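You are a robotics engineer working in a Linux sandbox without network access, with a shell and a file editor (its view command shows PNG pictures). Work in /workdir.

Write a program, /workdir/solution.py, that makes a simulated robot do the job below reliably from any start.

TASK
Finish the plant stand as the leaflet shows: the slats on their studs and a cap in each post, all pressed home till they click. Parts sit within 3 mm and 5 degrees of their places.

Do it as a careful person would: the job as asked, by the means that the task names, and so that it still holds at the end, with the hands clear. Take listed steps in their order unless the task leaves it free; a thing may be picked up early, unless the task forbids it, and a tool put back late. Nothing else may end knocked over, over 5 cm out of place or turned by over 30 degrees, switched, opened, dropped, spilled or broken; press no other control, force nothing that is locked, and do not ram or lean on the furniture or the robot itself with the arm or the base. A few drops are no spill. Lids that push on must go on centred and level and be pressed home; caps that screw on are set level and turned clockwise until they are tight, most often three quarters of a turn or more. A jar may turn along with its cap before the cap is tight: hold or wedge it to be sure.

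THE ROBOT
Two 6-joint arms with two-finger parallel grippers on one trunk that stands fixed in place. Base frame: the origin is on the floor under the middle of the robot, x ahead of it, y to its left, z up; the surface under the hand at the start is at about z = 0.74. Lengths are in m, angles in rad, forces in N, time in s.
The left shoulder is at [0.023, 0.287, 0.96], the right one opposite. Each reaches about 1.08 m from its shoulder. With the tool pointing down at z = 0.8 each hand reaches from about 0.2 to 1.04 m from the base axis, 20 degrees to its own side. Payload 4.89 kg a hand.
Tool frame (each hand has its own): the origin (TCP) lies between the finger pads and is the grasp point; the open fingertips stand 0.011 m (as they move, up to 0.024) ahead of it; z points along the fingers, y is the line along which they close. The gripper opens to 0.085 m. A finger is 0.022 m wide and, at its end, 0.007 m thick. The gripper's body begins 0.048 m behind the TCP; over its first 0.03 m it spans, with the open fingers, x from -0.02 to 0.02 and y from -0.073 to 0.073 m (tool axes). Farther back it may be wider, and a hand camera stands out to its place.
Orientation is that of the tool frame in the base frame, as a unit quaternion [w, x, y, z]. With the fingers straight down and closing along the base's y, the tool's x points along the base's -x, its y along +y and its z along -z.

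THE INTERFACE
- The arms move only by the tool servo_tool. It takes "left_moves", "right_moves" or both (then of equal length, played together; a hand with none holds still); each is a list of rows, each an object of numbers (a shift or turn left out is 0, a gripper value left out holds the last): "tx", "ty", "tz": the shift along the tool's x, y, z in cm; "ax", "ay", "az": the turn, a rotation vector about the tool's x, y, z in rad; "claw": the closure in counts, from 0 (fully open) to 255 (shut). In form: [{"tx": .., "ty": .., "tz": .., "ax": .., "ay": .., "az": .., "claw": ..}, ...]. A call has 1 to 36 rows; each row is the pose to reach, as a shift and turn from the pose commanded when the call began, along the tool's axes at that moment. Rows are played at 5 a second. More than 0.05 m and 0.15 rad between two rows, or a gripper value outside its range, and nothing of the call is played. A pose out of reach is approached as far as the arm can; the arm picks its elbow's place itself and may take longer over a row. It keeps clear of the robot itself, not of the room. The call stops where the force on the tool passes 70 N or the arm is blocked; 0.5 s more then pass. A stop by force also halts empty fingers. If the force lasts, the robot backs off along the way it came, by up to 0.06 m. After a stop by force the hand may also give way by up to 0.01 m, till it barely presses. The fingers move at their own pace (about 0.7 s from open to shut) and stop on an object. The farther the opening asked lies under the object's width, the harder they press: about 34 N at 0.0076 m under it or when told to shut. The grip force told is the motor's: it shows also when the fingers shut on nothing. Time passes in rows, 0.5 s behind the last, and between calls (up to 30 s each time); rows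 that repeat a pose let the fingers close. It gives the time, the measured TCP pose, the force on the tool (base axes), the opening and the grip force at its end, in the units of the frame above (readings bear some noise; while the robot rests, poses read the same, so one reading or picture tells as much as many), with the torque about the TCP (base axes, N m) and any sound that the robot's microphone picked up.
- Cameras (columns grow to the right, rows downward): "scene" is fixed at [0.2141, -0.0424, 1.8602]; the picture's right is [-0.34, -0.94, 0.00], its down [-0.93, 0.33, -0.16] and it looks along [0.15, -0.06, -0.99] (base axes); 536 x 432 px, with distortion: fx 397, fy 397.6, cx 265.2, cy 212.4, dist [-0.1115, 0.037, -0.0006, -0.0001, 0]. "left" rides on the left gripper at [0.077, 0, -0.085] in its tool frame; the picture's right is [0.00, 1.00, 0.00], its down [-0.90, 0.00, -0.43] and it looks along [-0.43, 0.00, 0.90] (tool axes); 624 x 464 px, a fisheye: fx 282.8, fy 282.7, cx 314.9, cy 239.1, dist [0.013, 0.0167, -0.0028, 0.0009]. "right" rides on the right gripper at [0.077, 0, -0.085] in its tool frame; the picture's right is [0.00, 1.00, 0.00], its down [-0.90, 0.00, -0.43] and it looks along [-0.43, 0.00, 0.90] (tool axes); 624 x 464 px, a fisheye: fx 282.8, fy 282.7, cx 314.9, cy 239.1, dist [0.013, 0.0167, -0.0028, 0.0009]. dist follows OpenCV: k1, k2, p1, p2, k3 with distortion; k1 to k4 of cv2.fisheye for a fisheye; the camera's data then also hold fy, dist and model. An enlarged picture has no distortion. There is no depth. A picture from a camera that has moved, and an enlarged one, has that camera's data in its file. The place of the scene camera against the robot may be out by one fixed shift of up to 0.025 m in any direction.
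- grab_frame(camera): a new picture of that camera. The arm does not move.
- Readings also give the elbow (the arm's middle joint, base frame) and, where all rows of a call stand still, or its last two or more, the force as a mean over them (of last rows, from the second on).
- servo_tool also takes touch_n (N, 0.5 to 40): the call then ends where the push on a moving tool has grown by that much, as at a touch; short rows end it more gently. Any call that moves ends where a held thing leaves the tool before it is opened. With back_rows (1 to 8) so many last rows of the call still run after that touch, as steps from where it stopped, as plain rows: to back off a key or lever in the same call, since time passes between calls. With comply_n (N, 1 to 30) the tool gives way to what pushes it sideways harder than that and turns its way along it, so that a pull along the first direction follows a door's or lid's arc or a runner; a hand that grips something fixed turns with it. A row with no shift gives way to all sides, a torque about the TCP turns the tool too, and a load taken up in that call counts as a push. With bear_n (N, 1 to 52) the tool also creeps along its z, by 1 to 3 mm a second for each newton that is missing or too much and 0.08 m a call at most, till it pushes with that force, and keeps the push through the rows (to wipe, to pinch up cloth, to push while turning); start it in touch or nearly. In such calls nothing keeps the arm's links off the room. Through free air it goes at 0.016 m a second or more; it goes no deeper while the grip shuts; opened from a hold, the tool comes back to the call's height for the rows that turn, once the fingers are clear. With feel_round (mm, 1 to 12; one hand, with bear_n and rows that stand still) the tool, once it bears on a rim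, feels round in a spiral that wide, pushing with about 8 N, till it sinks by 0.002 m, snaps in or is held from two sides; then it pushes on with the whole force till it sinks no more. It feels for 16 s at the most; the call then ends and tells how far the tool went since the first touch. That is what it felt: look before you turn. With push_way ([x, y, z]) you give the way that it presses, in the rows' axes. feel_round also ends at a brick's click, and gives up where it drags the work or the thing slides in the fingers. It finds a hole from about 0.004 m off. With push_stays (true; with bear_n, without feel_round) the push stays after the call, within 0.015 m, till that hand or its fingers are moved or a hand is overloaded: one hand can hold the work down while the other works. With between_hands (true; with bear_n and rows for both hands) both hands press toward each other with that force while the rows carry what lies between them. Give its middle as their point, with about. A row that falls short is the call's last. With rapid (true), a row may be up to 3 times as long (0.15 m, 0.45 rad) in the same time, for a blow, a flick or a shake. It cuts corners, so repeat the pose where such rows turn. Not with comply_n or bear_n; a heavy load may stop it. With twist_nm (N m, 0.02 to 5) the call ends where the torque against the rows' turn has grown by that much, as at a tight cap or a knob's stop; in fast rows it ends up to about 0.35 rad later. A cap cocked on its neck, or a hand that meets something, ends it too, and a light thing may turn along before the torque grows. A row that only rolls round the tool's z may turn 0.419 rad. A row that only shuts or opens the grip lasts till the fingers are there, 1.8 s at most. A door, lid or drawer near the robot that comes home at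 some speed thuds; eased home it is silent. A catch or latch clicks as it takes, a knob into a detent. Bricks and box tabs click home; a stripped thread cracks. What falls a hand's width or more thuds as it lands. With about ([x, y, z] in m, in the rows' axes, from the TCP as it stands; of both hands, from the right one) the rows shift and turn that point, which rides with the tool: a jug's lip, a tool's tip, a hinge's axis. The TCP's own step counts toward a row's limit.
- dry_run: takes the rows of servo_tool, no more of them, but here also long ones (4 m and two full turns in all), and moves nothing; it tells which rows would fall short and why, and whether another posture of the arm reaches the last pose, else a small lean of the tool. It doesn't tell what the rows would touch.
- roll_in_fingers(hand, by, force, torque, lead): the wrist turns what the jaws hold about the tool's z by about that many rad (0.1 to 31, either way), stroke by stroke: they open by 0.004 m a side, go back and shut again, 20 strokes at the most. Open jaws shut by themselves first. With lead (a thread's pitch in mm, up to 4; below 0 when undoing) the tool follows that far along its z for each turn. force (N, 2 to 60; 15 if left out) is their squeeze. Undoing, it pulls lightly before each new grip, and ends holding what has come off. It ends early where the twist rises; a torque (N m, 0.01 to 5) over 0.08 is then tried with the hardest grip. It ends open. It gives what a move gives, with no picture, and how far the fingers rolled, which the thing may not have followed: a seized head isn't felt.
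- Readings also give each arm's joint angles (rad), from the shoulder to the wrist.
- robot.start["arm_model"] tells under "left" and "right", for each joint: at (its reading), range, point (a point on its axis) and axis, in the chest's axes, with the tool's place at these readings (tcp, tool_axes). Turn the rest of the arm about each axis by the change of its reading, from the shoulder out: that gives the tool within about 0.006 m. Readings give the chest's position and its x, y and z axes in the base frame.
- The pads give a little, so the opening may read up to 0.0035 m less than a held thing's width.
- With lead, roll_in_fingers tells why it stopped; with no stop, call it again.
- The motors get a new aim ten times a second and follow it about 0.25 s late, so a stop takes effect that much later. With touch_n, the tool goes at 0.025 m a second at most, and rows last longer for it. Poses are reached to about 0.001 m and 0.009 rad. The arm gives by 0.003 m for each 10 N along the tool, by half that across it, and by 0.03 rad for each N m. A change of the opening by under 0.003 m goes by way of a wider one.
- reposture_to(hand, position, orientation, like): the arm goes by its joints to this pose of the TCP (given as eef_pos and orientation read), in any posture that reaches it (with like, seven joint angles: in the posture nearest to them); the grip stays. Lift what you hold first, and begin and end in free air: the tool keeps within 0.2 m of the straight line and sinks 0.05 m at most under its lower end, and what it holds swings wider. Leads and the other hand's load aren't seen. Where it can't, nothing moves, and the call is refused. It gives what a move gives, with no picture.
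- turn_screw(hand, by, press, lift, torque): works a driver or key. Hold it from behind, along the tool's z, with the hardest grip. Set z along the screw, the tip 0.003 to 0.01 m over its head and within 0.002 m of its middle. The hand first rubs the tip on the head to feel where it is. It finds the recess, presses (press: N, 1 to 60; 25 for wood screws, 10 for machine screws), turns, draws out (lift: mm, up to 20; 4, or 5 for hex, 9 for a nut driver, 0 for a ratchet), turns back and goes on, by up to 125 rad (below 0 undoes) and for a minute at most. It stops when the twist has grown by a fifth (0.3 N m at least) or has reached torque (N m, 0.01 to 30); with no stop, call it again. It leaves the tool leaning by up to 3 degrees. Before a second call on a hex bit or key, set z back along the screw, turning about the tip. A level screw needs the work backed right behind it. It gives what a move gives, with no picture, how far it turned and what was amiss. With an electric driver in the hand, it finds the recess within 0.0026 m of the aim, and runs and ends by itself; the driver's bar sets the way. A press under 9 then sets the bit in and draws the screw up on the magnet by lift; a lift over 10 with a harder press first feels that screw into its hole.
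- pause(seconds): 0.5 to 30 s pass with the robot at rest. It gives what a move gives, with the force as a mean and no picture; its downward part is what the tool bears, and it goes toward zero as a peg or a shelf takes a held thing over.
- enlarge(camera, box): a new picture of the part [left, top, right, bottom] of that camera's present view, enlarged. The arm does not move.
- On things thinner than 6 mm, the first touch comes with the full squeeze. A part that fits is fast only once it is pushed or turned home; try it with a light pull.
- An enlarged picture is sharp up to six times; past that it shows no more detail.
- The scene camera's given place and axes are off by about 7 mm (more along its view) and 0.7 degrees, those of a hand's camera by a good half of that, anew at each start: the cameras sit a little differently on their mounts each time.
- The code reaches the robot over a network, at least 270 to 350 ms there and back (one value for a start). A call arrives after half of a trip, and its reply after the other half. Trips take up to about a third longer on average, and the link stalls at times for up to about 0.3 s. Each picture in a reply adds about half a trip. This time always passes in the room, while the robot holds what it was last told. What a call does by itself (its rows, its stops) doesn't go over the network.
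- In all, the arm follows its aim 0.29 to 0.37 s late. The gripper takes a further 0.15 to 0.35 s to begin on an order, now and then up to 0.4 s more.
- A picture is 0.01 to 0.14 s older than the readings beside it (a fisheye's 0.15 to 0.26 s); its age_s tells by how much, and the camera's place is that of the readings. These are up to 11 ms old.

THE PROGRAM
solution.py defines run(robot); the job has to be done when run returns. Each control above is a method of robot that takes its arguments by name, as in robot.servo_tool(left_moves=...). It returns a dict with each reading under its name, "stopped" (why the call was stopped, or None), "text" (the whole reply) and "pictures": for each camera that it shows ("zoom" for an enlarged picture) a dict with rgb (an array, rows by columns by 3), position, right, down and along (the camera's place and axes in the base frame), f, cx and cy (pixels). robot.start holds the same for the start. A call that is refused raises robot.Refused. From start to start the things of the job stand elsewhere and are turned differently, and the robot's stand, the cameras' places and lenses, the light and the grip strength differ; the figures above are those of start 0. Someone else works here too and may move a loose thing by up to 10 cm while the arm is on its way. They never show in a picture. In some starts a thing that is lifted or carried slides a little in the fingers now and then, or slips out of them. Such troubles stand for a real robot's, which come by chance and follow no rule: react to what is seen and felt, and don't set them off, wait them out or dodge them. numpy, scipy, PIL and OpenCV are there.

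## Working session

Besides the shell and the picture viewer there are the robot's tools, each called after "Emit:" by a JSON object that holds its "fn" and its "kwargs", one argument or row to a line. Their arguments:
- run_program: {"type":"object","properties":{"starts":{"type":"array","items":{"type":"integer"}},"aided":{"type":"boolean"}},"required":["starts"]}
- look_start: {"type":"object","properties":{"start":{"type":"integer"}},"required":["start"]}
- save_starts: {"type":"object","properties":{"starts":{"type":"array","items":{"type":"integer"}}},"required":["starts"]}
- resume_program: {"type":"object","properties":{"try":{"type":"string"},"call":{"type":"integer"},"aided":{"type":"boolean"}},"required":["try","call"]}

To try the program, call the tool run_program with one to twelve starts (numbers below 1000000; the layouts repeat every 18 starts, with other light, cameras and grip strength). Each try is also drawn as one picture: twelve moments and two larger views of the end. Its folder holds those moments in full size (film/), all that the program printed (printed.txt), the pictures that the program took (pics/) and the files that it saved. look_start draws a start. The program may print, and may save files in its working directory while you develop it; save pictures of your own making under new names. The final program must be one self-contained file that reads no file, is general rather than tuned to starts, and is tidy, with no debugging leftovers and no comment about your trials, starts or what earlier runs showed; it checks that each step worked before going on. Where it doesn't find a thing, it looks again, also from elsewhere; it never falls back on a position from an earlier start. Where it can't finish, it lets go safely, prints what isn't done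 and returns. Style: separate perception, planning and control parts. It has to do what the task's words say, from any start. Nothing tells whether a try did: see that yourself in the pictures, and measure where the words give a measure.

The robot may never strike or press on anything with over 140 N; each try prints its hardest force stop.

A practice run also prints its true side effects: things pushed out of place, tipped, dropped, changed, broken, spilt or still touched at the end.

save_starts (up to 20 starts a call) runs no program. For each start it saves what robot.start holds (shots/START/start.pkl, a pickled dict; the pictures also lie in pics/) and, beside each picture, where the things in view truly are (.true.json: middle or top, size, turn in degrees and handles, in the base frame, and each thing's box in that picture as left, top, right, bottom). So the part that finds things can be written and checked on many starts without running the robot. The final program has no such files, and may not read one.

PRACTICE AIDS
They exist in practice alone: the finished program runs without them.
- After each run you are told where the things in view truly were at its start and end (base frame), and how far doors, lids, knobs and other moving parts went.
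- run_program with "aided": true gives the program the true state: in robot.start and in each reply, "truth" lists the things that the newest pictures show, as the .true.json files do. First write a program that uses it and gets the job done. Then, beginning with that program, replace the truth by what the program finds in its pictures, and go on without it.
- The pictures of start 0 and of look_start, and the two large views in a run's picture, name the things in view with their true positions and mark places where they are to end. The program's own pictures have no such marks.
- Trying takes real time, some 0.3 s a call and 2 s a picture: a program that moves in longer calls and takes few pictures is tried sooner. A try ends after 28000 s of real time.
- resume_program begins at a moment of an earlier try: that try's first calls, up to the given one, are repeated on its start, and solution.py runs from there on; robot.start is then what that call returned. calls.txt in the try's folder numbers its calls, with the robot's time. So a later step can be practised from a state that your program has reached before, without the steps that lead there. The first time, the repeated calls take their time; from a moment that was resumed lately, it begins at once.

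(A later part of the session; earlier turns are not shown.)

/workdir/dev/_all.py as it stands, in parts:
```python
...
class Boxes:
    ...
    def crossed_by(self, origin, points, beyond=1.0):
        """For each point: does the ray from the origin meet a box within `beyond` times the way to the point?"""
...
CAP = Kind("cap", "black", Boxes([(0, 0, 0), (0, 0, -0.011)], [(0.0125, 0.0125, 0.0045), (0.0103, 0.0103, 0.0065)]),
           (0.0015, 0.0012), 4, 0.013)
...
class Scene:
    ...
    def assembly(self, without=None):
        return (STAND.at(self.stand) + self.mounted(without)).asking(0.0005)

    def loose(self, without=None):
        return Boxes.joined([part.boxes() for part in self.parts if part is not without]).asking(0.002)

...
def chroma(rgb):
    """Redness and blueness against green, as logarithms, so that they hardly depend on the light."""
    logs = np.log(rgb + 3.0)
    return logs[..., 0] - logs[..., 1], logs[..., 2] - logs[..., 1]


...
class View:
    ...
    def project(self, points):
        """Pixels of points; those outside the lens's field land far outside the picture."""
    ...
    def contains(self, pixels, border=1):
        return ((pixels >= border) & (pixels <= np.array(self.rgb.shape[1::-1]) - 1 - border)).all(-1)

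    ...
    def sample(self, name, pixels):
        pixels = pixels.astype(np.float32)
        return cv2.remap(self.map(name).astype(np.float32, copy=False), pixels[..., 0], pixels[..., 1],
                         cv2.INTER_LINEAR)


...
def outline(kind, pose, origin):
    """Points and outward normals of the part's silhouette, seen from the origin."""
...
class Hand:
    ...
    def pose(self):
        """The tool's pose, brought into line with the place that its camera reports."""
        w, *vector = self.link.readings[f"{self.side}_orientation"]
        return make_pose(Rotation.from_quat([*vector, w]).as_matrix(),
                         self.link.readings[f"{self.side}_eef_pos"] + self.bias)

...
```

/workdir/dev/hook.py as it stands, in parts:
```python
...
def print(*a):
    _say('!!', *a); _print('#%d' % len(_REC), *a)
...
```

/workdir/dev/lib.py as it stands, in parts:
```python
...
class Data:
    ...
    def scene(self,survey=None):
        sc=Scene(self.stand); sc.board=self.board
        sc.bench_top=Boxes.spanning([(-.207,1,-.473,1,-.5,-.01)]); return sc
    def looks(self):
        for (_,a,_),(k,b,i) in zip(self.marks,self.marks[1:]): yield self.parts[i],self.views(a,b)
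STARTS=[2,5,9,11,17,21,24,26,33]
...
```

```bash
cd /workdir; cat dev/hook.py dev/lib.py dev/collect.py dev/b3.py dev/build.sh dev/pp.py
```

```text
# ===== development hook (not part of the final program)
import pickle as _pickle, time as _time, traceback as _tb
np.set_printoptions(precision=1, suppress=True, linewidth=200)
_LIMIT = 9999
_LOG = []
_REC = []
_T0 = _time.time()
def _say(*a):
    _LOG.append(' '.join(str(x) for x in a))
def _pack(r):
    r = dict(r)
    if r.get('pictures'):
        r['pictures'] = {k: {**v, 'rgb': None} for k, v in r['pictures'].items()}
    return r
_TRUTH = {'things': []}
_call = Link.call
class _Enough(Exception): pass
def _c(self, name, **a):
    if len(_REC) >= _LIMIT: raise _Enough()
    try:
        r = _call(self, name, **a)
    except Setback as e:
        _REC.append((name, a, str(e))); raise
    _REC.append((name, a, _pack(r)))
    if r.get('truth'): _TRUTH['things'] = r['truth']
    ex = [l for l in r['text'].splitlines() if not l.startswith(('clock', 'left_', 'right_', 'chest', 'truth')) and 'as much as was asked' not in l and 'joints allow' not in l]
    if name == 'servo_tool' and ex: _say('      #%d' % len(_REC), r['clock'], ex)
    return r
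Link.call = _c
def _err(name, pose, off=0.0):
    c = transform(pose, (0, 0, off)); T = [t for t in _TRUTH['things'] if name in t['name']]
    if not T: return ''
    t = min(T, key=lambda t: np.linalg.norm(t['centre'] - c))
    return 'err%s yaw%.0f/%.0f tilt%.0f/%.0f' % ((c - t['centre']) * 1000, np.degrees(np.arctan2(pose[1, 0], pose[0, 0])), t['yaw'], np.degrees(angle_between(pose[:3, 2], Z)), t['tilt'])
def _perr(kind, pose): return _err(kind.name, pose, -0.0065 if kind is CAP else 0)
def _wrap(owner, name, after):
    f = owner[name] if isinstance(owner, dict) else getattr(owner, name)
    def g(*a, **k):
        t = _time.time(); r = f(*a, **k); m = after(r, *a, **k)
        if m is not None: _say('#%d %s' % (len(_REC), name), m, '(%.0fs)' % (_time.time() - t) if _time.time() - t > 3 and isinstance(owner, dict) else '')
        return r
    if isinstance(owner, dict): owner[name] = g
    else: setattr(owner, name, g)
_G = globals()
_wrap(_G, 'find_stand', lambda r, *a: '%.2f %s' % (r[1], r[0][:2, 3] * 1000))
_wrap(_G, 'calibrate', lambda r, s, st: 'n%d mount%s typ%.2f z%.1f %s' % (len(s), r[1] * 1000, r[2], r[0][2, 3] * 1000, _err('frame', r[0], .0735)))
_wrap(_G, 'find_board', lambda r, v, st: difference(st, r)[[0, 1, 5]] * 1000)
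_wrap(_G, 'measure_part', lambda r, sc, kind, near, *a: '   %s %s %s' % (kind.name, near[:3, 3] * 1000, 'None' if r is None else 'ag%.2f/%.2f n%d %s z%.1f tilt%.0f %s' % (r.agreement, r.ring_agreement, r.edges, r.pose[:2, 3] * 1000, r.pose[2, 3] * 1000, np.degrees(angle_between(r.pose[:3, 2], Z)), _perr(kind, r.pose))))
_wrap(_G, 'update_parts', lambda r, sc, *a: '%d slats %d caps' % (sum(p.kind is SLAT for p in sc.parts), sum(p.kind is CAP for p in sc.parts)))
_wrap(_G, 'measure_held', lambda r, kind, exp, tool, view: 'ag%.2f/%.2f n%d d%s %s' % (r.agreement, r.ring_agreement, r.edges, np.r_[(r.pose - exp)[:3, 3] @ tool[:3, :3], rotation_vector(r.pose[:3, :3] @ exp[:3, :3].T) @ tool[:3, :3]] * 1000, _perr(kind, r.pose)))
_rs = relocate_stand
def relocate_stand(scene, views, hidden_by=Boxes()):
    b = scene.stand; n = _rs(scene, views, hidden_by)
    _say('#%d relocate n%d moved%s %s' % (len(_REC), n, difference(b, scene.stand)[[0, 1, 5]] * 1000, _err('frame', scene.stand, .0735))); return n
_wrap(_G, 'plan_transfer', lambda r, P, part, seat, stops=2: None if stops < 2 else '=== %s ' % seat.name + ('None' if r is None else '%s %s lean%.0f/%.0f open%.0f cost%.2f' % (r.side, 'seat' if r.seat else 'stage%s' % (r.goal[:2, 3] * 1000), np.degrees(lean(part.pose @ r.grasp.tool)), np.degrees(lean(r.goal @ r.grasp.tool)), r.opening * 1000, r.cost)))
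_wrap(Hand, 'feel', lambda r, h, goal, force=TOUCH, **k: '  F%g left%.1f off%s f%s' % (force, r * 1000, (h.pose - goal)[:3, 3] * 1000, np.array(h.link.readings[h.side + '_contact_force'])))
_wrap(Hand, 'settle', lambda r, h, goal, tol: '  off%s bias%s' % (difference(goal, h.pose) * 1000, h.bias * 1000) if tol < .0005 else None)
_wrap(Hand, 'set_opening', lambda r, h, w: '  %.1f -> %.1f f%s' % (w * 1000, h.opening * 1000, np.array(h.link.readings[h.side + '_contact_force'])) if w or h.opening > .002 else None)
_print = print
def print(*a):
    _say('!!', *a); _print('#%d' % len(_REC), *a)
_run = run
def run(robot):
    try:
        _run(robot)
    except _Enough:
        _print('cut at the call limit')
    except Exception:
        _say(_tb.format_exc()); _print(_tb.format_exc()[-1500:])
    finally:
        if type(robot).__name__ != 'Replay':
            with open('log.txt', 'w') as f: f.write('\n'.join(_LOG) + '\n')
            with open('rec.pkl', 'wb') as f: _pickle.dump((_pack(robot.start), _REC, _LOG), f)
        _print('calls', len(_REC))
import sys,glob,pickle,json,time,os
src=''.join(open(f).read() for f in sorted(glob.glob('/workdir/src/p?.py')))
open('/workdir/dev/_all.py','w').write(src)
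sys.path.insert(0,'/workdir/dev')
from _all import *
np.set_printoptions(precision=4,suppress=True,linewidth=170)
def truth(s):
    th={}
    for k in (s%18,s%18+18):
      for c in ['scene','left','right']:
        for t in json.load(open(f'/workdir/shots/{k}/pics/000_{c}.true.json'))['things']: th[(t['name'],tuple(t['centre']))]=t
    return list(th.values())
def true_stand(s):
    fr=[t for t in truth(s) if t['name']=='stand frame'][0]
    return shift(*fr['centre'][:2],.75)@turn(Z,np.radians(fr['yaw']+90))
def q2R(q): return Rotation.from_quat([*q[1:],q[0]]).as_matrix()
def draw_boxes(im,view,boxes,col=(0,0,255),k=1):
    for c in boxes.corners():
        for i in range(8):
            for b in (1,2,4):
                if not i&b:
                    u=view.project(c[i]+np.linspace(0,1,8)[:,None]*(c[i|b]-c[i]))
                    if (u>-999).all(): cv2.polylines(im,[np.round(((u+.5)*k-.5)*8).astype(np.int32)],False,col,1,cv2.LINE_AA,3)
def true_part(t):
    if 'slat' in t['name']:
        return Part(SLAT,shift(*t['centre'])@turn(Z,np.radians(t['yaw']+90)))
    return Part(CAP,shift(*t['centre'])@turn(Z,np.radians(t['yaw']))@turn(Y,np.radians(t['tilt']))@shift(z=.0065))
from PIL import Image
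def load_pic(f):
    p=json.load(open(f[:-4]+'.json')); p['rgb']=np.array(Image.open(f).convert('RGB')); return p
def run_pics(run):
    return sorted(glob.glob(f'/workdir/runs/{run}/pics/*.png'),key=lambda f:int(os.path.basename(f).split('_')[0]))
def mkview(f,mount=np.zeros(6),cast=(0,0),opening=.085):
    p=load_pic(f); tool=View(p).reported@inverse(CAMERA_MOUNT)
    return View(p,mount,cast,blind_spots(opening).at(tool))
def show_maps(v,names):
    return np.hstack([v.rgb]+[np.dstack([(v.map(n)*255).astype(np.uint8)]*3) for n in names])
def load_rec(run):
    """start, list of (name,args,reply) with pictures filled in"""
    start,R,L=pickle.load(open(f'/workdir/runs/{run}/rec.pkl','rb')); F=run_pics(run)
    for c,p in start['pictures'].items(): p['file']=[f for f in F[:3] if c in os.path.basename(f)][0]
    it=iter(F[3:])
    for n,a,r in R:
        if isinstance(r,dict) and r.get('pictures'):
            for p in r['pictures'].values(): p['file']=next(it)
    return start,R
def fill(p): return {**p,'rgb':np.array(Image.open(p['file']).convert('RGB'))}
class Data:
    def __init__(self,s,no='011'):
        self.s=s; run=f'{no}_start{s}'; self.start,self.R=load_rec(run)
        self.key,self.marks,self.stand,self.board,self.cal=pickle.load(open(f'/workdir/runs/{run}/cal.pkl','rb'))
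        self.parts=[true_part(t) for t in truth(s) if 'slat' in t['name'] or 'cap' in t['name']]
    def views(self,a,b):
        V=[]
        for n,args,r in self.R[a:b]:
            if n in('grab_frame','enlarge') and args['camera']!='scene':
                p=fill(list(r['pictures'].values())[0]); m,c=self.cal[args['camera']]
                v=View(p,m,c,blind_spots(.085).at(View(p).reported@inverse(CAMERA_MOUNT))); v.side=args['camera']; v.truth=r.get('truth'); V.append(v)
        return V
    def scene(self,survey=None):
        sc=Scene(self.stand); sc.board=self.board
        sc.bench_top=Boxes.spanning([(-.207,1,-.473,1,-.5,-.01)]); return sc
    def looks(self):
        for (_,a,_),(k,b,i) in zip(self.marks,self.marks[1:]): yield self.parts[i],self.views(a,b)
STARTS=[2,5,9,11,17,21,24,26,33]
def crop(v,pt,half,k,f=None):
    u=v.project(pt); h=int(half/np.linalg.norm(v.origin-pt)*v.focal[0]); x0,y0=int(u[0])-h,int(u[1])-h
    s=k/(2*h); M=np.array([[s,0,-x0*s],[0,s,-y0*s]])
    im=cv2.warpAffine(v.rgb if f is None else f,M,(k,k),flags=cv2.INTER_CUBIC)
    return im,(lambda P:v.project(P)@M[:,:2].T+M[:,2])
_T={0: [('slat', [[1.0, 0.0, 0.0, 0.49], [0.0, 1.0, 0.0, 0.235], [0.0, 0.0, 1.0, 0.757], [0.0, 0.0, 0.0, 1.0]]), ('slat', [[1.0, 0.0, 0.0, 0.49], [0.0, 1.0, 0.0, 0.3], [0.0, 0.0, 1.0, 0.757], [0.0, 0.0, 0.0, 1.0]]), ('slat', [[1.0, 0.0, 0.0, 0.49], [0.0, 1.0, 0.0, 0.365], [0.0, 0.0, 1.0, 0.757], [0.0, 0.0, 0.0, 1.0]]), ('slat', [[1.0, 0.0, 0.0, 0.49], [0.0, 1.0, 0.0, -0.255], [0.0, 0.0, 1.0, 0.757], [0.0, 0.0, 0.0, 1.0]]), ('slat', [[1.0, 0.0, 0.0, 0.49], [0.0, 1.0, 0.0, -0.32], [0.0, 0.0, 1.0, 0.757], [0.0, 0.0, 0.0, 1.0]]), ('slat', [[1.0, 0.0, 0.0, 0.49], [0.0, 1.0, 0.0, -0.385], [0.0, 0.0, 1.0, 0.757], [0.0, 0.0, 0.0, 1.0]]), ('cap', [[-0.99452, -0.10453, 0.0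, 0.301], [0.10453, -0.99452, 0.0, -0.04], [0.0, 0.0, 1.0, 0.7675], [0.0, 0.0, 0.0, 1.0]]), ('cap', [[0.90631, -0.42262, 0.0, 0.308], [0.42262, 0.90631, 0.0, 0.213], [0.0, 0.0, 1.0, 0.7675], [0.0, 0.0, 0.0, 1.0]]), ('cap', [[-0.98163, 0.19081, 0.0, 0.534], [-0.19081, -0.98163, 0.0, 0.419], [0.0, 0.0, 1.0, 0.7575], [0.0, 0.0, 0.0, 1.0]]), ('cap', [[0.99027, -0.13917, 0.0, 0.318], [0.13917, 0.99027, 0.0, -0.324], [0.0, 0.0, 1.0, 0.7675], [0.0, 0.0, 0.0, 1.0]]), ('cap', [[-0.43837, -0.89879, 0.0, 0.404], [0.89879, -0.43837, 0.0, -0.435], [0.0, 0.0, 1.0, 0.7575], [0.0, 0.0, 0.0, 1.0]]), ('cap', [[-0.05234, -0.99863, 0.0, 0.341], [0.99863, -0.05234, 0.0, -0.437], [0.0, 0.0, 1.0, 0.7575], [0.0, 0.0, 0.0, 1.0]])], 1: [('slat', [[-0.99756, 0.06976, 0.0, 0.852], [-0.06976, -0.99756, 0.0, 0.214], [0.0, 0.0, 1.0, 0.757], [0.0, 0.0, 0.0, 1.0]]), ('slat', [[1.0, 0.0, 0.0, 0.84], [0.0, 1.0, 0.0, 0.3], [0.0, 0.0, 1.0, 0.757], [0.0, 0.0, 0.0, 1.0]]), ('slat', [[0.99756, 0.06976, 0.0, 0.73], [-0.06976, 0.99756, 0.0, 0.365], [0.0, 0.0, 1.0, 0.757], [0.0, 0.0, 0.0, 1.0]]), ('slat', [[1.0, 0.0, 0.0, 0.84], [0.0, 1.0, 0.0, -0.255], [0.0, 0.0, 1.0, 0.757], [0.0, 0.0, 0.0, 1.0]]), ('slat', [[1.0, 0.0, 0.0, 0.84], [0.0, 1.0, 0.0, -0.32], [0.0, 0.0, 1.0, 0.757], [0.0, 0.0, 0.0, 1.0]]), ('slat', [[0.99863, -0.05234, 0.0, 0.864], [0.05234, 0.99863, 0.0, -0.448], [0.0, 0.0, 1.0, 0.747], [0.0, 0.0, 0.0, 1.0]]), ('cap', [[-0.65606, -0.75471, 0.0, 0.644], [0.75471, -0.65606, 0.0, -0.011], [0.0, 0.0, 1.0, 0.7675], [0.0, 0.0, 0.0, 1.0]]), ('cap', [[0.682, 0.73135, 0.0, 0.804], [-0.73135, 0.682, 0.0, 0.44], [0.0, 0.0, 1.0, 0.7575], [0.0, 0.0, 0.0, 1.0]]), ('cap', [[-0.9563, -0.29237, 0.0, 0.627], [0.29237, -0.9563, 0.0, 0.432], [0.0, 0.0, 1.0, 0.7575], [0.0, 0.0, 0.0, 1.0]]), ('cap', [[0.91355, 0.40674,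 0.0, 0.682], [-0.40674, 0.91355, 0.0, -0.089], [0.0, 0.0, 1.0, 0.7675], [0.0, 0.0, 0.0, 1.0]]), ('cap', [[0.9703, -0.24192, 0.0, 0.613], [0.24192, 0.9703, 0.0, -0.309], [0.0, 0.0, 1.0, 0.7575], [0.0, 0.0, 0.0, 1.0]]), ('cap', [[0.85717, -0.51504, 0.0, 0.705], [0.51504, 0.85717, 0.0, -0.436], [0.0, 0.0, 1.0, 0.7575], [0.0, 0.0, 0.0, 1.0]])], 2: [('slat', [[1.0, 0.0, 0.0, 0.54], [0.0, 1.0, 0.0, 0.235], [0.0, 0.0, 1.0, 0.757], [0.0, 0.0, 0.0, 1.0]]), ('slat', [[0.99452, 0.10453, 0.0, 0.59], [-0.10453, 0.99452, 0.0, 0.3], [0.0, 0.0, 1.0, 0.757], [0.0, 0.0, 0.0, 1.0]]), ('slat', [[1.0, 0.0, 0.0, 0.54], [0.0, 1.0, 0.0, 0.365], [0.0, 0.0, 1.0, 0.757], [0.0, 0.0, 0.0, 1.0]]), ('slat', [[1.0, 0.0, 0.0, 0.54], [0.0, 1.0, 0.0, -0.255], [0.0, 0.0, 1.0, 0.757], [0.0, 0.0, 0.0, 1.0]]), ('slat', [[1.0, 0.0, 0.0, 0.54], [0.0, 1.0, 0.0, -0.32], [0.0, 0.0, 1.0, 0.757], [0.0, 0.0, 0.0, 1.0]]), ('slat', [[1.0, 0.0, 0.0, 0.54], [0.0, 1.0, 0.0, -0.385], [0.0, 0.0, 1.0, 0.757], [0.0, 0.0, 0.0, 1.0]]), ('cap', [[0.01745, -0.99985, 0.0, 0.574], [0.99985, 0.01745, 0.0, 0.433], [0.0, 0.0, 1.0, 0.7575], [0.0, 0.0, 0.0, 1.0]]), ('cap', [[0.34202, 0.93969, 0.0, 0.352], [-0.93969, 0.34202, 0.0, 0.319], [0.0, 0.0, 1.0, 0.7675], [0.0, 0.0, 0.0, 1.0]]), ('cap', [[0.22218, -0.15643, 0.96237, 0.37726], [0.03519, 0.98769, 0.15243, 0.42899], [-0.97437, 0.0, 0.22495, 0.75346], [0.0, 0.0, 0.0, 1.0]]), ('cap', [[-0.00785, -0.99939, -0.03401, 0.30978], [0.22481, -0.0349, 0.97378, -0.11567], [-0.97437, 0.0, 0.22495, 0.75346], [0.0, 0.0, 0.0, 1.0]]), ('cap', [[-0.29237, 0.9563, 0.0, 0.57], [-0.9563, -0.29237, 0.0, -0.459], [0.0, 0.0, 1.0, 0.7575], [0.0, 0.0, 0.0, 1.0]]), ('cap', [[-0.87462, 0.48481, 0.0, 0.621], [-0.48481, -0.87462, 0.0, -0.435], [0.0, 0.0, 1.0, 0.7575], [0.0, 0.0, 0.0, 1.0]])], 3: [('slat', [[1.0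, 0.0, 0.0, 0.64], [0.0, 1.0, 0.0, 0.335], [0.0, 0.0, 1.0, 0.757], [0.0, 0.0, 0.0, 1.0]]), ('slat', [[1.0, 0.0, 0.0, 0.64], [0.0, 1.0, 0.0, 0.4], [0.0, 0.0, 1.0, 0.757], [0.0, 0.0, 0.0, 1.0]]), ('slat', [[0.9703, -0.24192, 0.0, 0.69], [0.24192, 0.9703, 0.0, 0.52], [0.0, 0.0, 1.0, 0.754], [0.0, 0.0, 0.0, 1.0]]), ('slat', [[1.0, 0.0, 0.0, 0.64], [0.0, 1.0, 0.0, -0.155], [0.0, 0.0, 1.0, 0.757], [0.0, 0.0, 0.0, 1.0]]), ('slat', [[1.0, 0.0, 0.0, 0.64], [0.0, 1.0, 0.0, -0.22], [0.0, 0.0, 1.0, 0.757], [0.0, 0.0, 0.0, 1.0]]), ('slat', [[1.0, 0.0, 0.0, 0.64], [0.0, 1.0, 0.0, -0.285], [0.0, 0.0, 1.0, 0.757], [0.0, 0.0, 0.0, 1.0]]), ('cap', [[0.06951, -0.95106, 0.3011, 0.41296], [0.21394, 0.30902, 0.92668, -0.00198], [-0.97437, 0.0, 0.22495, 0.75346], [0.0, 0.0, 0.0, 1.0]]), ('cap', [[0.24192, 0.9703, 0.0, 0.546], [-0.9703, 0.24192, 0.0, 0.488], [0.0, 0.0, 1.0, 0.7675], [0.0, 0.0, 0.0, 1.0]]), ('cap', [[-0.66913, -0.74314, 0.0, 0.467], [0.74314, -0.66913, 0.0, 0.204], [0.0, 0.0, 1.0, 0.7675], [0.0, 0.0, 0.0, 1.0]]), ('cap', [[-0.99619, -0.08716, 0.0, 0.706], [0.08716, -0.99619, 0.0, -0.346], [0.0, 0.0, 1.0, 0.7575], [0.0, 0.0, 0.0, 1.0]]), ('cap', [[0.0, 1.0, 0.0, 0.504], [-1.0, 0.0, 0.0, -0.223], [0.0, 0.0, 1.0, 0.7675], [0.0, 0.0, 0.0, 1.0]]), ('cap', [[0.22372, -0.10453, 0.96903, 0.4243], [0.02351, 0.99452, 0.10185, -0.32134], [-0.97437, 0.0, 0.22495, 0.75346], [0.0, 0.0, 0.0, 1.0]])], 4: [('slat', [[1.0, 0.0, 0.0, 0.49], [0.0, 1.0, 0.0, 0.235], [0.0, 0.0, 1.0, 0.757], [0.0, 0.0, 0.0, 1.0]]), ('slat', [[1.0, 0.0, 0.0, 0.49], [0.0, 1.0, 0.0, 0.3], [0.0, 0.0, 1.0, 0.757], [0.0, 0.0, 0.0, 1.0]]), ('slat', [[1.0, 0.0, 0.0, 0.49], [0.0, 1.0, 0.0, 0.365], [0.0, 0.0, 1.0, 0.757], [0.0, 0.0, 0.0, 1.0]]), ('slat', [[-0.22495, -0.97437, 0.0, 0.321], [0.97437, -0.22495, 0.0, -0.129], [0.0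, 0.0, 1.0, 0.757], [0.0, 0.0, 0.0, 1.0]]), ('slat', [[1.0, 0.0, 0.0, 0.49], [0.0, 1.0, 0.0, -0.32], [0.0, 0.0, 1.0, 0.757], [0.0, 0.0, 0.0, 1.0]]), ('slat', [[1.0, 0.0, 0.0, 0.49], [0.0, 1.0, 0.0, -0.385], [0.0, 0.0, 1.0, 0.757], [0.0, 0.0, 0.0, 1.0]]), ('cap', [[0.99985, 0.01745, 0.0, 0.463], [-0.01745, 0.99985, 0.0, 0.411], [0.0, 0.0, 1.0, 0.7575], [0.0, 0.0, 0.0,< truncated 7767 characters >452, 0.10453, 0.0, 0.373], [-0.10453, -0.99452, 0.0, -0.274], [0.0, 0.0, 1.0, 0.7675], [0.0, 0.0, 0.0, 1.0]]), ('cap', [[-0.98163, 0.19081, 0.0, 0.42], [-0.19081, -0.98163, 0.0, -0.563], [0.0, 0.0, 1.0, 0.7575], [0.0, 0.0, 0.0, 1.0]])], 10: [('slat', [[1.0, 0.0, 0.0, 0.54], [0.0, 1.0, 0.0, 0.235], [0.0, 0.0, 1.0, 0.757], [0.0, 0.0, 0.0, 1.0]]), ('slat', [[1.0, 0.0, 0.0, 0.54], [0.0, 1.0, 0.0, 0.3], [0.0, 0.0, 1.0, 0.757], [0.0, 0.0, 0.0, 1.0]]), ('slat', [[1.0, 0.0, 0.0, 0.54], [0.0, 1.0, 0.0, 0.365], [0.0, 0.0, 1.0, 0.757], [0.0, 0.0, 0.0, 1.0]]), ('slat', [[-0.99939, -0.0349, 0.0, 0.518], [0.0349, -0.99939, 0.0, -0.304], [0.0, 0.0, 1.0, 0.757], [0.0, 0.0, 0.0, 1.0]]), ('slat', [[0.10453, 0.99452, 0.0, 0.384], [-0.99452, 0.10453, 0.0, -0.117], [0.0, 0.0, 1.0, 0.757], [0.0, 0.0, 0.0, 1.0]]), ('slat', [[1.0, 0.0, 0.0, 0.54], [0.0, 1.0, 0.0, -0.385], [0.0, 0.0, 1.0, 0.757], [0.0, 0.0, 0.0, 1.0]]), ('cap', [[0.0349, 0.99939, 0.0, 0.517], [-0.99939, 0.0349, 0.0, 0.432], [0.0, 0.0, 1.0, 0.7575], [0.0, 0.0, 0.0, 1.0]]), ('cap', [[-0.48481, -0.87462, 0.0, 0.352], [0.87462, -0.48481, 0.0, 0.26], [0.0, 0.0, 1.0, 0.7675], [0.0, 0.0, 0.0, 1.0]]), ('cap', [[0.9205, -0.39073, 0.0, 0.394], [0.39073, 0.9205, 0.0, 0.414], [0.0, 0.0, 1.0, 0.7575], [0.0, 0.0, 0.0, 1.0]]), ('cap', [[-0.87462, 0.48481, 0.0, 0.455], [-0.48481, -0.87462, 0.0, -0.237], [0.0, 0.0, 1.0, 0.7675], [0.0, 0.0, 0.0, 1.0]]), ('cap',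 [[0.99939, -0.0349, 0.0, 0.602], [0.0349, 0.99939, 0.0, -0.441], [0.0, 0.0, 1.0, 0.7575], [0.0, 0.0, 0.0, 1.0]]), ('cap', [[0.17365, 0.98481, 0.0, 0.364], [-0.98481, 0.17365, 0.0, -0.414], [0.0, 0.0, 1.0, 0.7675], [0.0, 0.0, 0.0, 1.0]])], 11: [('slat', [[0.70711, 0.70711, 0.0, 0.902], [-0.70711, 0.70711, 0.0, 0.067], [0.0, 0.0, 1.0, 0.757], [0.0, 0.0, 0.0, 1.0]]), ('slat', [[0.70711, 0.70711, 0.0, 0.948], [-0.70711, 0.70711, 0.0, 0.113], [0.0, 0.0, 1.0, 0.757], [0.0, 0.0, 0.0, 1.0]]), ('slat', [[0.70711, 0.70711, 0.0, 0.994], [-0.70711, 0.70711, 0.0, 0.159], [0.0, 0.0, 1.0, 0.757], [0.0, 0.0, 0.0, 1.0]]), ('slat', [[0.70711, 0.70711, 0.0, 0.555], [-0.70711, 0.70711, 0.0, -0.279], [0.0, 0.0, 1.0, 0.757], [0.0, 0.0, 0.0, 1.0]]), ('slat', [[0.70711, 0.70711, 0.0, 0.509], [-0.70711, 0.70711, 0.0, -0.325], [0.0, 0.0, 1.0, 0.757], [0.0, 0.0, 0.0, 1.0]]), ('slat', [[0.70711, 0.70711, 0.0, 0.478], [-0.70711, 0.70711, 0.0, -0.449], [0.0, 0.0, 1.0, 0.754], [0.0, 0.0, 0.0, 1.0]]), ('cap', [[-0.27564, -0.96126, 0.0, 0.939], [0.96126, -0.27564, 0.0, 0.314], [0.0, 0.0, 1.0, 0.7575], [0.0, 0.0, 0.0, 1.0]]), ('cap', [[-0.95106, 0.30902, 0.0, 1.032], [-0.30902, -0.95106, 0.0, 0.203], [0.0, 0.0, 1.0, 0.7575], [0.0, 0.0, 0.0, 1.0]]), ('cap', [[0.0349, 0.99939, 0.0, 0.701], [-0.99939, 0.0349, 0.0, 0.108], [0.0, 0.0, 1.0, 0.7675], [0.0, 0.0, 0.0, 1.0]]), ('cap', [[0.17965, 0.60182, 0.77817, 0.28006], [-0.13538, 0.79864, -0.58639, -0.23781], [-0.97437, 0.0, 0.22495, 0.75346], [0.0, 0.0, 0.0, 1.0]]), ('cap', [[-0.99255, 0.12187, 0.0, 0.523], [-0.12187, -0.99255, 0.0, -0.083], [0.0, 0.0, 1.0, 0.7675], [0.0, 0.0, 0.0, 1.0]]), ('cap', [[0.13222, -0.80902, 0.57272, 0.38772], [0.18199, 0.58779, 0.78828, -0.12188], [-0.97437, 0.0, 0.22495, 0.75346], [0.0, 0.0, 0.0, 1.0]])], 12: [('slat', [[1.0, 0.0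, 0.0, 0.49], [0.0, 1.0, 0.0, 0.285], [0.0, 0.0, 1.0, 0.757], [0.0, 0.0, 0.0, 1.0]]), ('slat', [[-0.99619, -0.08716, 0.0, 0.485], [0.08716, -0.99619, 0.0, 0.478], [0.0, 0.0, 1.0, 0.747], [0.0, 0.0, 0.0, 1.0]]), ('slat', [[1.0, 0.0, 0.0, 0.49], [0.0, 1.0, 0.0, 0.415], [0.0, 0.0, 1.0, 0.757], [0.0, 0.0, 0.0, 1.0]]), ('slat', [[1.0, 0.0, 0.0, 0.49], [0.0, 1.0, 0.0, -0.205], [0.0, 0.0, 1.0, 0.757], [0.0, 0.0, 0.0, 1.0]]), ('slat', [[1.0, 0.0, 0.0, 0.49], [0.0, 1.0, 0.0, -0.27], [0.0, 0.0, 1.0, 0.757], [0.0, 0.0, 0.0, 1.0]]), ('slat', [[0.99027, -0.13917, 0.0, 0.439], [0.13917, 0.99027, 0.0, -0.383], [0.0, 0.0, 1.0, 0.754], [0.0, 0.0, 0.0, 1.0]]), ('cap', [[-0.01745, 0.99985, 0.0, 0.271], [-0.99985, -0.01745, 0.0, 0.039], [0.0, 0.0, 1.0, 0.7575], [0.0, 0.0, 0.0, 1.0]]), ('cap', [[0.85717, 0.51504, 0.0, 0.319], [-0.51504, 0.85717, 0.0, 0.183], [0.0, 0.0, 1.0, 0.7675], [0.0, 0.0, 0.0, 1.0]]), ('cap', [[-0.99756, 0.06976, 0.0, 0.34], [-0.06976, -0.99756, 0.0, 0.478], [0.0, 0.0, 1.0, 0.7575], [0.0, 0.0, 0.0, 1.0]]), ('cap', [[0.98481, -0.17365, 0.0, 0.323], [0.17365, 0.98481, 0.0, -0.127], [0.0, 0.0, 1.0, 0.7675], [0.0, 0.0, 0.0, 1.0]]), ('cap', [[-0.77715, 0.62932, 0.0, 0.306], [-0.62932, -0.77715, 0.0, -0.053], [0.0, 0.0, 1.0, 0.7675], [0.0, 0.0, 0.0, 1.0]]), ('cap', [[-0.01745, 0.99985, 0.0, 0.275], [-0.99985, -0.01745, 0.0, -0.36], [0.0, 0.0, 1.0, 0.7575], [0.0, 0.0, 0.0, 1.0]])], 13: [('slat', [[1.0, 0.0, 0.0, 0.54], [0.0, 1.0, 0.0, 0.235], [0.0, 0.0, 1.0, 0.757], [0.0, 0.0, 0.0, 1.0]]), ('slat', [[1.0, 0.0, 0.0, 0.54], [0.0, 1.0, 0.0, 0.3], [0.0, 0.0, 1.0, 0.757], [0.0, 0.0, 0.0, 1.0]]), ('slat', [[1.0, 0.0, 0.0, 0.54], [0.0, 1.0, 0.0, 0.365], [0.0, 0.0, 1.0, 0.757], [0.0, 0.0, 0.0, 1.0]]), ('slat', [[1.0, 0.0, 0.0, 0.54], [0.0, 1.0, 0.0, -0.255], [0.0, 0.0, 1.0, 0.757], [0.0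, 0.0, 0.0, 1.0]]), ('slat', [[1.0, 0.0, 0.0, 0.54], [0.0, 1.0, 0.0, -0.32], [0.0, 0.0, 1.0, 0.757], [0.0, 0.0, 0.0, 1.0]]), ('slat', [[-0.95106, -0.30902, 0.0, 0.495], [0.30902, -0.95106, 0.0, -0.429], [0.0, 0.0, 1.0, 0.756], [0.0, 0.0, 0.0, 1.0]]), ('cap', [[-0.99756, -0.06976, 0.0, 0.38], [0.06976, -0.99756, 0.0, 0.274], [0.0, 0.0, 1.0, 0.7675], [0.0, 0.0, 0.0, 1.0]]), ('cap', [[-0.99255, -0.12187, 0.0, 0.353], [0.12187, -0.99255, 0.0, 0.076], [0.0, 0.0, 1.0, 0.7675], [0.0, 0.0, 0.0, 1.0]]), ('cap', [[-0.9703, 0.24192, 0.0, 0.39], [-0.24192, -0.9703, 0.0, 0.169], [0.0, 0.0, 1.0, 0.7675], [0.0, 0.0, 0.0, 1.0]]), ('cap', [[0.21624, 0.27564, 0.93662, 0.31809], [-0.062, 0.96126, -0.26857, -0.11075], [-0.97437, 0.0, 0.22495, 0.75346], [0.0, 0.0, 0.0, 1.0]]), ('cap', [[-0.73135, 0.682, 0.0, 0.343], [-0.682, -0.73135, 0.0, -0.284], [0.0, 0.0, 1.0, 0.7675], [0.0, 0.0, 0.0, 1.0]]), ('cap', [[0.54464, -0.83867, 0.0, 0.344], [0.83867, 0.54464, 0.0, -0.411], [0.0, 0.0, 1.0, 0.7675], [0.0, 0.0, 0.0, 1.0]])], 14: [('slat', [[0.99985, 0.01745, 0.0, 0.616], [-0.01745, 0.99985, 0.0, 0.348], [0.0, 0.0, 1.0, 0.757], [0.0, 0.0, 0.0, 1.0]]), ('slat', [[1.0, 0.0, 0.0, 0.54], [0.0, 1.0, 0.0, 0.4], [0.0, 0.0, 1.0, 0.757], [0.0, 0.0, 0.0, 1.0]]), ('slat', [[1.0, 0.0, 0.0, 0.54], [0.0, 1.0, 0.0, 0.465], [0.0, 0.0, 1.0, 0.757], [0.0, 0.0, 0.0, 1.0]]), ('slat', [[1.0, 0.0, 0.0, 0.54], [0.0, 1.0, 0.0, -0.155], [0.0, 0.0, 1.0, 0.757], [0.0, 0.0, 0.0, 1.0]]), ('slat', [[1.0, 0.0, 0.0, 0.54], [0.0, 1.0, 0.0, -0.22], [0.0, 0.0, 1.0, 0.757], [0.0, 0.0, 0.0, 1.0]]), ('slat', [[1.0, 0.0, 0.0, 0.54], [0.0, 1.0, 0.0, -0.285], [0.0, 0.0, 1.0, 0.757], [0.0, 0.0, 0.0, 1.0]]), ('cap', [[0.89101, -0.45399, 0.0, 0.383], [0.45399, 0.89101, 0.0, 0.137], [0.0, 0.0, 1.0, 0.7675], [0.0, 0.0, 0.0, 1.0]]), ('cap', [[0.20791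, 0.97815, 0.0, 0.387], [-0.97815, 0.20791, 0.0, 0.36], [0.0, 0.0, 1.0, 0.7675], [0.0, 0.0, 0.0, 1.0]]), ('cap', [[0.94552, 0.32557, 0.0, 0.512], [-0.32557, 0.94552, 0.0, 0.52], [0.0, 0.0, 1.0, 0.7575], [0.0, 0.0, 0.0, 1.0]]), ('cap', [[-0.27564, 0.96126, 0.0, 0.394], [-0.96126, -0.27564, 0.0, -0.056], [0.0, 0.0, 1.0, 0.7675], [0.0, 0.0, 0.0, 1.0]]), ('cap', [[0.08716, -0.99619, 0.0, 0.365], [0.99619, 0.08716, 0.0, -0.003], [0.0, 0.0, 1.0, 0.7675], [0.0, 0.0, 0.0, 1.0]]), ('cap', [[0.9563, 0.29237, 0.0, 0.402], [-0.29237, 0.9563, 0.0, -0.253], [0.0, 0.0, 1.0, 0.7675], [0.0, 0.0, 0.0, 1.0]])], 15: [('slat', [[0.99939, -0.0349, 0.0, 0.817], [0.0349, 0.99939, 0.0, 0.474], [0.0, 0.0, 1.0, 0.747], [0.0, 0.0, 0.0, 1.0]]), ('slat', [[1.0, 0.0, 0.0, 0.89], [0.0, 1.0, 0.0, 0.35], [0.0, 0.0, 1.0, 0.757], [0.0, 0.0, 0.0, 1.0]]), ('slat', [[1.0, 0.0, 0.0, 0.89], [0.0, 1.0, 0.0, 0.415], [0.0, 0.0, 1.0, 0.757], [0.0, 0.0, 0.0, 1.0]]), ('slat', [[-0.98163, 0.19081, 0.0, 0.878], [-0.19081, -0.98163, 0.0, -0.198], [0.0, 0.0, 1.0, 0.757], [0.0, 0.0, 0.0, 1.0]]), ('slat', [[1.0, 0.0, 0.0, 0.89], [0.0, 1.0, 0.0, -0.27], [0.0, 0.0, 1.0, 0.757], [0.0, 0.0, 0.0, 1.0]]), ('slat', [[1.0, 0.0, 0.0, 0.89], [0.0, 1.0, 0.0, -0.335], [0.0, 0.0, 1.0, 0.757], [0.0, 0.0, 0.0, 1.0]]), ('cap', [[0.90631, -0.42262, 0.0, 0.696], [0.42262, 0.90631, 0.0, 0.361], [0.0, 0.0, 1.0, 0.7675], [0.0, 0.0, 0.0, 1.0]]), ('cap', [[0.99756, 0.06976, 0.0, 0.71], [-0.06976, 0.99756, 0.0, 0.111], [0.0, 0.0, 1.0, 0.7675], [0.0, 0.0, 0.0, 1.0]]), ('cap', [[-0.34202, 0.93969, 0.0, 0.969], [-0.93969, -0.34202, 0.0, 0.275], [0.0, 0.0, 1.0, 0.7675], [0.0, 0.0, 0.0, 1.0]]), ('cap', [[-0.62932, -0.77715, 0.0, 0.69], [0.77715, -0.62932, 0.0, -0.387], [0.0, 0.0, 1.0, 0.7575], [0.0, 0.0, 0.0, 1.0]]), ('cap', [[0.55919, 0.82904, 0.0, 0.708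], [-0.82904, 0.55919, 0.0, -0.247], [0.0, 0.0, 1.0, 0.7675], [0.0, 0.0, 0.0, 1.0]]), ('cap', [[-0.5, -0.86603, 0.0, 0.715], [0.86603, -0.5, 0.0, -0.136], [0.0, 0.0, 1.0, 0.7675], [0.0, 0.0, 0.0, 1.0]])], 16: [('slat', [[1.0, 0.0, 0.0, 0.44], [0.0, 1.0, 0.0, 0.235], [0.0, 0.0, 1.0, 0.757], [0.0, 0.0, 0.0, 1.0]]), ('slat', [[1.0, 0.0, 0.0, 0.44], [0.0, 1.0, 0.0, 0.3], [0.0, 0.0, 1.0, 0.757], [0.0, 0.0, 0.0, 1.0]]), ('slat', [[1.0, 0.0, 0.0, 0.414], [0.0, 1.0, 0.0, 0.397], [0.0, 0.0, 1.0, 0.757], [0.0, 0.0, 0.0, 1.0]]), ('slat', [[1.0, 0.0, 0.0, 0.44], [0.0, 1.0, 0.0, -0.255], [0.0, 0.0, 1.0, 0.757], [0.0, 0.0, 0.0, 1.0]]), ('slat', [[1.0, 0.0, 0.0, 0.44], [0.0, 1.0, 0.0, -0.32], [0.0, 0.0, 1.0, 0.757], [0.0, 0.0, 0.0, 1.0]]), ('slat', [[1.0, 0.0, 0.0, 0.44], [0.0, 1.0, 0.0, -0.385], [0.0, 0.0, 1.0, 0.757], [0.0, 0.0, 0.0, 1.0]]), ('cap', [[-0.13917, 0.99027, 0.0, 0.258], [-0.99027, -0.13917, 0.0, 0.154], [0.0, 0.0, 1.0, 0.7675], [0.0, 0.0, 0.0, 1.0]]), ('cap', [[-0.0506, -0.97437, -0.21919, 0.20958], [0.21919, -0.22495, 0.9494, 0.04517], [-0.97437, 0.0, 0.22495, 0.75346], [0.0, 0.0, 0.0, 1.0]]), ('cap', [[-0.99027, -0.13917, 0.0, 0.254], [0.13917, -0.99027, 0.0, 0.36], [0.0, 0.0, 1.0, 0.7675], [0.0, 0.0, 0.0, 1.0]]), ('cap', [[-0.22082, 0.19081, -0.95647, 0.21278], [-0.04292, -0.98163, -0.18592, 0.07079], [-0.97437, 0.0, 0.22495, 0.75346], [0.0, 0.0, 0.0, 1.0]]), ('cap', [[0.76604, -0.64279, 0.0, 0.402], [0.64279, 0.76604, 0.0, -0.443], [0.0, 0.0, 1.0, 0.7575], [0.0, 0.0, 0.0, 1.0]]), ('cap', [[0.87462, 0.48481, 0.0, 0.248], [-0.48481, 0.87462, 0.0, -0.26], [0.0, 0.0, 1.0, 0.7675], [0.0, 0.0, 0.0, 1.0]])], 17: [('slat', [[1.0, 0.0, 0.0, 0.49], [0.0, 1.0, 0.0, 0.285], [0.0, 0.0, 1.0, 0.757], [0.0, 0.0, 0.0, 1.0]]), ('slat', [[1.0, 0.0, 0.0, 0.49], [0.0, 1.0, 0.0, 0.35], [0.0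, 0.0, 1.0, 0.757], [0.0, 0.0, 0.0, 1.0]]), ('slat', [[1.0, 0.0, 0.0, 0.49], [0.0, 1.0, 0.0, 0.415], [0.0, 0.0, 1.0, 0.757], [0.0, 0.0, 0.0, 1.0]]), ('slat', [[1.0, 0.0, 0.0, 0.49], [0.0, 1.0, 0.0, -0.205], [0.0, 0.0, 1.0, 0.757], [0.0, 0.0, 0.0, 1.0]]), ('slat', [[-0.99756, -0.06976, 0.0, 0.515], [0.06976, -0.99756, 0.0, -0.277], [0.0, 0.0, 1.0, 0.757], [0.0, 0.0, 0.0, 1.0]]), ('slat', [[1.0, 0.0, 0.0, 0.49], [0.0, 1.0, 0.0, -0.335], [0.0, 0.0, 1.0, 0.757], [0.0, 0.0, 0.0, 1.0]]), ('cap', [[-0.17365, -0.98481, 0.0, 0.317], [0.98481, -0.17365, 0.0, -0.029], [0.0, 0.0, 1.0, 0.7675], [0.0, 0.0, 0.0, 1.0]]), ('cap', [[-0.03519, 0.98769, -0.15243, 0.26201], [-0.22218, -0.15643, -0.96237, 0.16874], [-0.97437, 0.0, 0.22495, 0.75346], [0.0, 0.0, 0.0, 1.0]]), ('cap', [[0.05822, -0.96593, 0.25219, 0.27564], [0.21729, 0.25882, 0.94117, 0.44512], [-0.97437, 0.0, 0.22495, 0.75346], [0.0, 0.0, 0.0, 1.0]]), ('cap', [[0.86603, -0.5, 0.0, 0.293], [0.5, 0.86603, 0.0, -0.272], [0.0, 0.0, 1.0, 0.7675], [0.0, 0.0, 0.0, 1.0]]), ('cap', [[0.97437, 0.22495, 0.0, 0.541], [-0.22495, 0.97437, 0.0, -0.407], [0.0, 0.0, 1.0, 0.7575], [0.0, 0.0, 0.0, 1.0]]), ('cap', [[-0.51504, 0.85717, 0.0, 0.44], [-0.85717, -0.51504, 0.0, -0.401], [0.0, 0.0, 1.0, 0.7575], [0.0, 0.0, 0.0, 1.0]])]}
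def _run(robot):
    job = Job(robot); job.find_stand()
    scene, views = job.scene, []
    for hand in job.hands.values():
        views += job.calibrate(hand)
    scene.board = scene.stand
    views += job.survey([(-0.08, -0.33), (-0.17, 0), (-0.08, 0.33)])
    scene.board = find_board(views, scene.stand)
    scene.bench_top = find_bench_top(views, scene.board)
    c = [t['centre'] for t in robot.start['truth'] if 'slat' in t['name'] or 'cap' in t['name']]
    key = min(_T, key=lambda s: sum(min(np.linalg.norm(np.array(p)[:2, 3] - x[:2]) for _, p in _T[s]) for x in c))
    scene.parts = [Part(SLAT if k == 'slat' else CAP, np.array(p)) for k, p in _T[key]]
    marks = [('survey', len(_REC), None)]
    for i, part in enumerate(scene.parts):
        if part.kind is SLAT and i not in (1, 5): continue
        job.look_twice(part.pose[:3, 3], *((0.24, 0.15) if part.kind is SLAT else (0.19, 0.11)))
        marks.append((part.kind.name, len(_REC), i))
    with open('cal.pkl', 'wb') as f:
        _pickle.dump((key, marks, scene.stand, scene.board, {s: (h.mount_error, h.cast) for s, h in job.hands.items()}), f)
from lib import *
ims=[]
for s in STARTS:
    D=Data(s); sc=D.scene()
    for part,V in D.looks():
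        if part.kind is SLAT: continue
        sc.parts=[p for p in D.parts if p is not part]
        t=time.time(); f=measure_cap(V,part.pose[:3,3],sc.supports(),sc.assembly()+sc.loose())
        tilt=np.degrees(angle_between(part.pose[:3,2],Z))
        print(s,V[0].side[0]+V[1].side[0],'tilt%3.0f'%tilt,'None' if f is None else 'ag%.2f err%s axis%.0f'%(f.agreement,((f.pose-part.pose)[:3,3]*1000).round(1),np.degrees(angle_between(f.pose[:3,2],part.pose[:3,2]))),'%.1fs'%(time.time()-t))
        if tilt>10 or len(ims)<4:
            for v in V:
                im,pr=crop(v,part.pose[:3,3]-.005*part.pose[:3,2],.026,310); im=(255*(im/255)**.6).astype(np.uint8)
                if f is not None:
                    for u in pr(outline(CAP,f.pose,v.origin)[0]): cv2.circle(im,tuple(np.round(u).astype(int)),1,(255,0,0),-1)
                ims.append(im)
while len(ims)%6: ims.append(ims[0]*0)
Image.fromarray(np.vstack([np.hstack(ims[i:i+6]) for i in range(0,len(ims),6)])).save('/tmp/a.png')
#!/bin/bash
cd /workdir
if [ "$1" = final ]; then cat src/p?.py > solution.py; else cat src/p?.py dev/hook.py $2 | sed "s/^_LIMIT = 9999/_LIMIT = ${1:-800}/" > solution.py; fi
python3 -c "import ast;ast.parse(open('solution.py').read())"; wc -l solution.py
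from lib import *
# list the pictures of a run with call numbers and tool poses
run=sys.argv[1]; a,b=int(sys.argv[2]),int(sys.argv[3])
calls=[l.split() for l in open(f'/workdir/runs/{run}/calls.txt')]
pc=[int(c[0]) for c in calls if c[3] in('grab_frame','enlarge')]
out=[]
for n,f in zip(pc,run_pics(run)[3:]):
    if a<=n<=b:
        t=View(load_pic(f)).reported@inverse(CAMERA_MOUNT); out.append(f)
        print(n,os.path.basename(f),t[:3,3].round(3),'z',t[:3,2].round(2),'y',t[:3,1].round(2))
if len(sys.argv)>4:
    k=int(sys.argv[4]); w=1860//k; ims=[Image.open(f) for f in out]; ims=[i.resize((w,w*i.height//i.width)) for i in ims]
    W=Image.new('RGB',(w*k,max(i.height for i in ims)*((len(ims)+k-1)//k)))
    for j,i in enumerate(ims): W.paste(i,((j%k)*w,(j//k)*max(i.height for i in ims)))
    W.save('/tmp/a.png')
```

```bash
cd /workdir; cat > dev/b4.py <<'EOF'
from lib import *
# colour values just inside / outside the true outlines
def feats(v,P):
    rgb=v.sample('smooth',v.project(P)[None])[0]; r,b=chroma(rgb); r=r-v.cast[0]; b=b-v.cast[1]
    return np.stack([r,b,np.log(rgb[:,1]+3),np.hypot(r,b)],1)
for s in STARTS:
    D=Data(s); sc=D.scene(); out={}
    for part,V in D.looks():
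        if part.kind is CAP and part.pose[2,2]<.9: continue
        sc.parts=[p for p in D.parts if p is not part]
        for v in V:
            P,N=outline(part.kind,part.pose,v.origin)
            ok=v.contains(v.project(P),6)&~(v.blind+sc.assembly()+sc.loose()).crossed_by(v.origin,P)
            if ok.sum()<5: continue
            a,b=feats(v,(P-.0025*N)[ok]),feats(v,(P+.0025*N)[ok])
            out.setdefault(part.kind.name,[]).append(np.hstack([a,b]))
    for k,A in out.items():
        A=np.vstack(A); q=lambda x:np.percentile(x,[5,50,95]).round(2)
        if k=='slat': print(s,k,'in red',q(A[:,0]),'blue',q(A[:,1]),'dred',q(A[:,0]-A[:,4]),'dblue',q(A[:,1]-A[:,5]),'dlum',q(A[:,2]-A[:,6]))
        else: print(s,k,' in viv',q(A[:,3]),'lum',q(np.exp(A[:,2])).round(),'dviv',q(A[:,7]-A[:,3]),'dlum',q(A[:,6]-A[:,2]))
EOF
python3 dev/b4.py
```

```text
2 slat in red [0.2  0.26 0.31] blue [-0.31 -0.23 -0.14] dred [0.04 0.12 0.47] dblue [-0.14  0.05  0.15] dlum [-0.4  -0.11  0.33]
2 cap  in viv [0.01 0.03 0.1 ] lum [40. 48. 69.] dviv [0.04 0.18 0.33] dlum [-0.08  0.3   0.62]
5 slat in red [0.25 0.31 0.36] blue [-0.34 -0.23 -0.15] dred [0.05 0.14 0.48] dblue [-0.23 -0.    0.12] dlum [-0.4  0.1  0.6]
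5 cap  in viv [0.01 0.03 0.22] lum [42. 55. 60.] dviv [0.11 0.33 0.41] dlum [0.04 0.47 0.78]
9 slat in red [0.18 0.26 0.33] blue [-0.33 -0.24 -0.14] dred [0.04 0.12 0.17] dblue [-0.05  0.05  0.16] dlum [-0.5  -0.16  0.23]
9 cap  in viv [0.02 0.05 0.12] lum [48. 68. 94.] dviv [0.1  0.2  0.35] dlum [0.1  0.39 0.82]
11 slat in red [0.11 0.28 0.35] blue [-0.34 -0.25 -0.1 ] dred [0.06 0.15 0.48] dblue [-0.17 -0.02  0.12] dlum [-0.47 -0.04  0.51]
11 cap  in viv [0.02 0.05 0.2 ] lum [51. 66. 80.] dviv [0.12 0.23 0.33] dlum [0.04 0.45 0.83]
17 slat in red [0.17 0.28 0.36] blue [-0.31 -0.19 -0.07] dred [0.03 0.1  0.17] dblue [-0.07  0.03  0.14] dlum [-0.44 -0.08  0.27]
17 cap  in viv [0.02 0.04 0.08] lum [45. 53. 66.] dviv [0.05 0.15 0.31] dlum [-0.1   0.26  0.7 ]
21 slat in red [0.19 0.26 0.35] blue [-0.36 -0.25 -0.15] dred [0.03 0.12 0.18] dblue [-0.06  0.03  0.14] dlum [-0.5  -0.14  0.17]
21 cap  in viv [0.01 0.03 0.23] lum [ 61.  78. 104.] dviv [0.12 0.25 0.36] dlum [-0.1   0.5   0.79]
24 slat in red [0.2  0.3  0.36] blue [-0.34 -0.24 -0.11] dred [0.07 0.14 0.52] dblue [-0.28 -0.03  0.12] dlum [-0.5  -0.05  0.9 ]
24 cap  in viv [0.04 0.07 0.2 ] lum [47. 61. 78.] dviv [0.07 0.23 0.34] dlum [-0.03  0.57  0.9 ]
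26 slat in red [0.23 0.31 0.36] blue [-0.32 -0.23 -0.13] dred [0.04 0.13 0.46] dblue [-0.14  0.01  0.14] dlum [-0.35 -0.01  0.35]
26 cap  in viv [0.02 0.05 0.14] lum [38. 48. 58.] dviv [0.05 0.18 0.34] dlum [0.03 0.4  0.78]
33 slat in red [0.22 0.29 0.35] blue [-0.35 -0.23 -0.13] dred [0.04 0.11 0.18] dblue [-0.06  0.05  0.12] dlum [-0.53 -0.13  0.41]
33 cap  in viv [0.01 0.02 0.19] lum [45. 58. 75.] dviv [0.11 0.32 0.41] dlum [0.   0.47 0.86]
```

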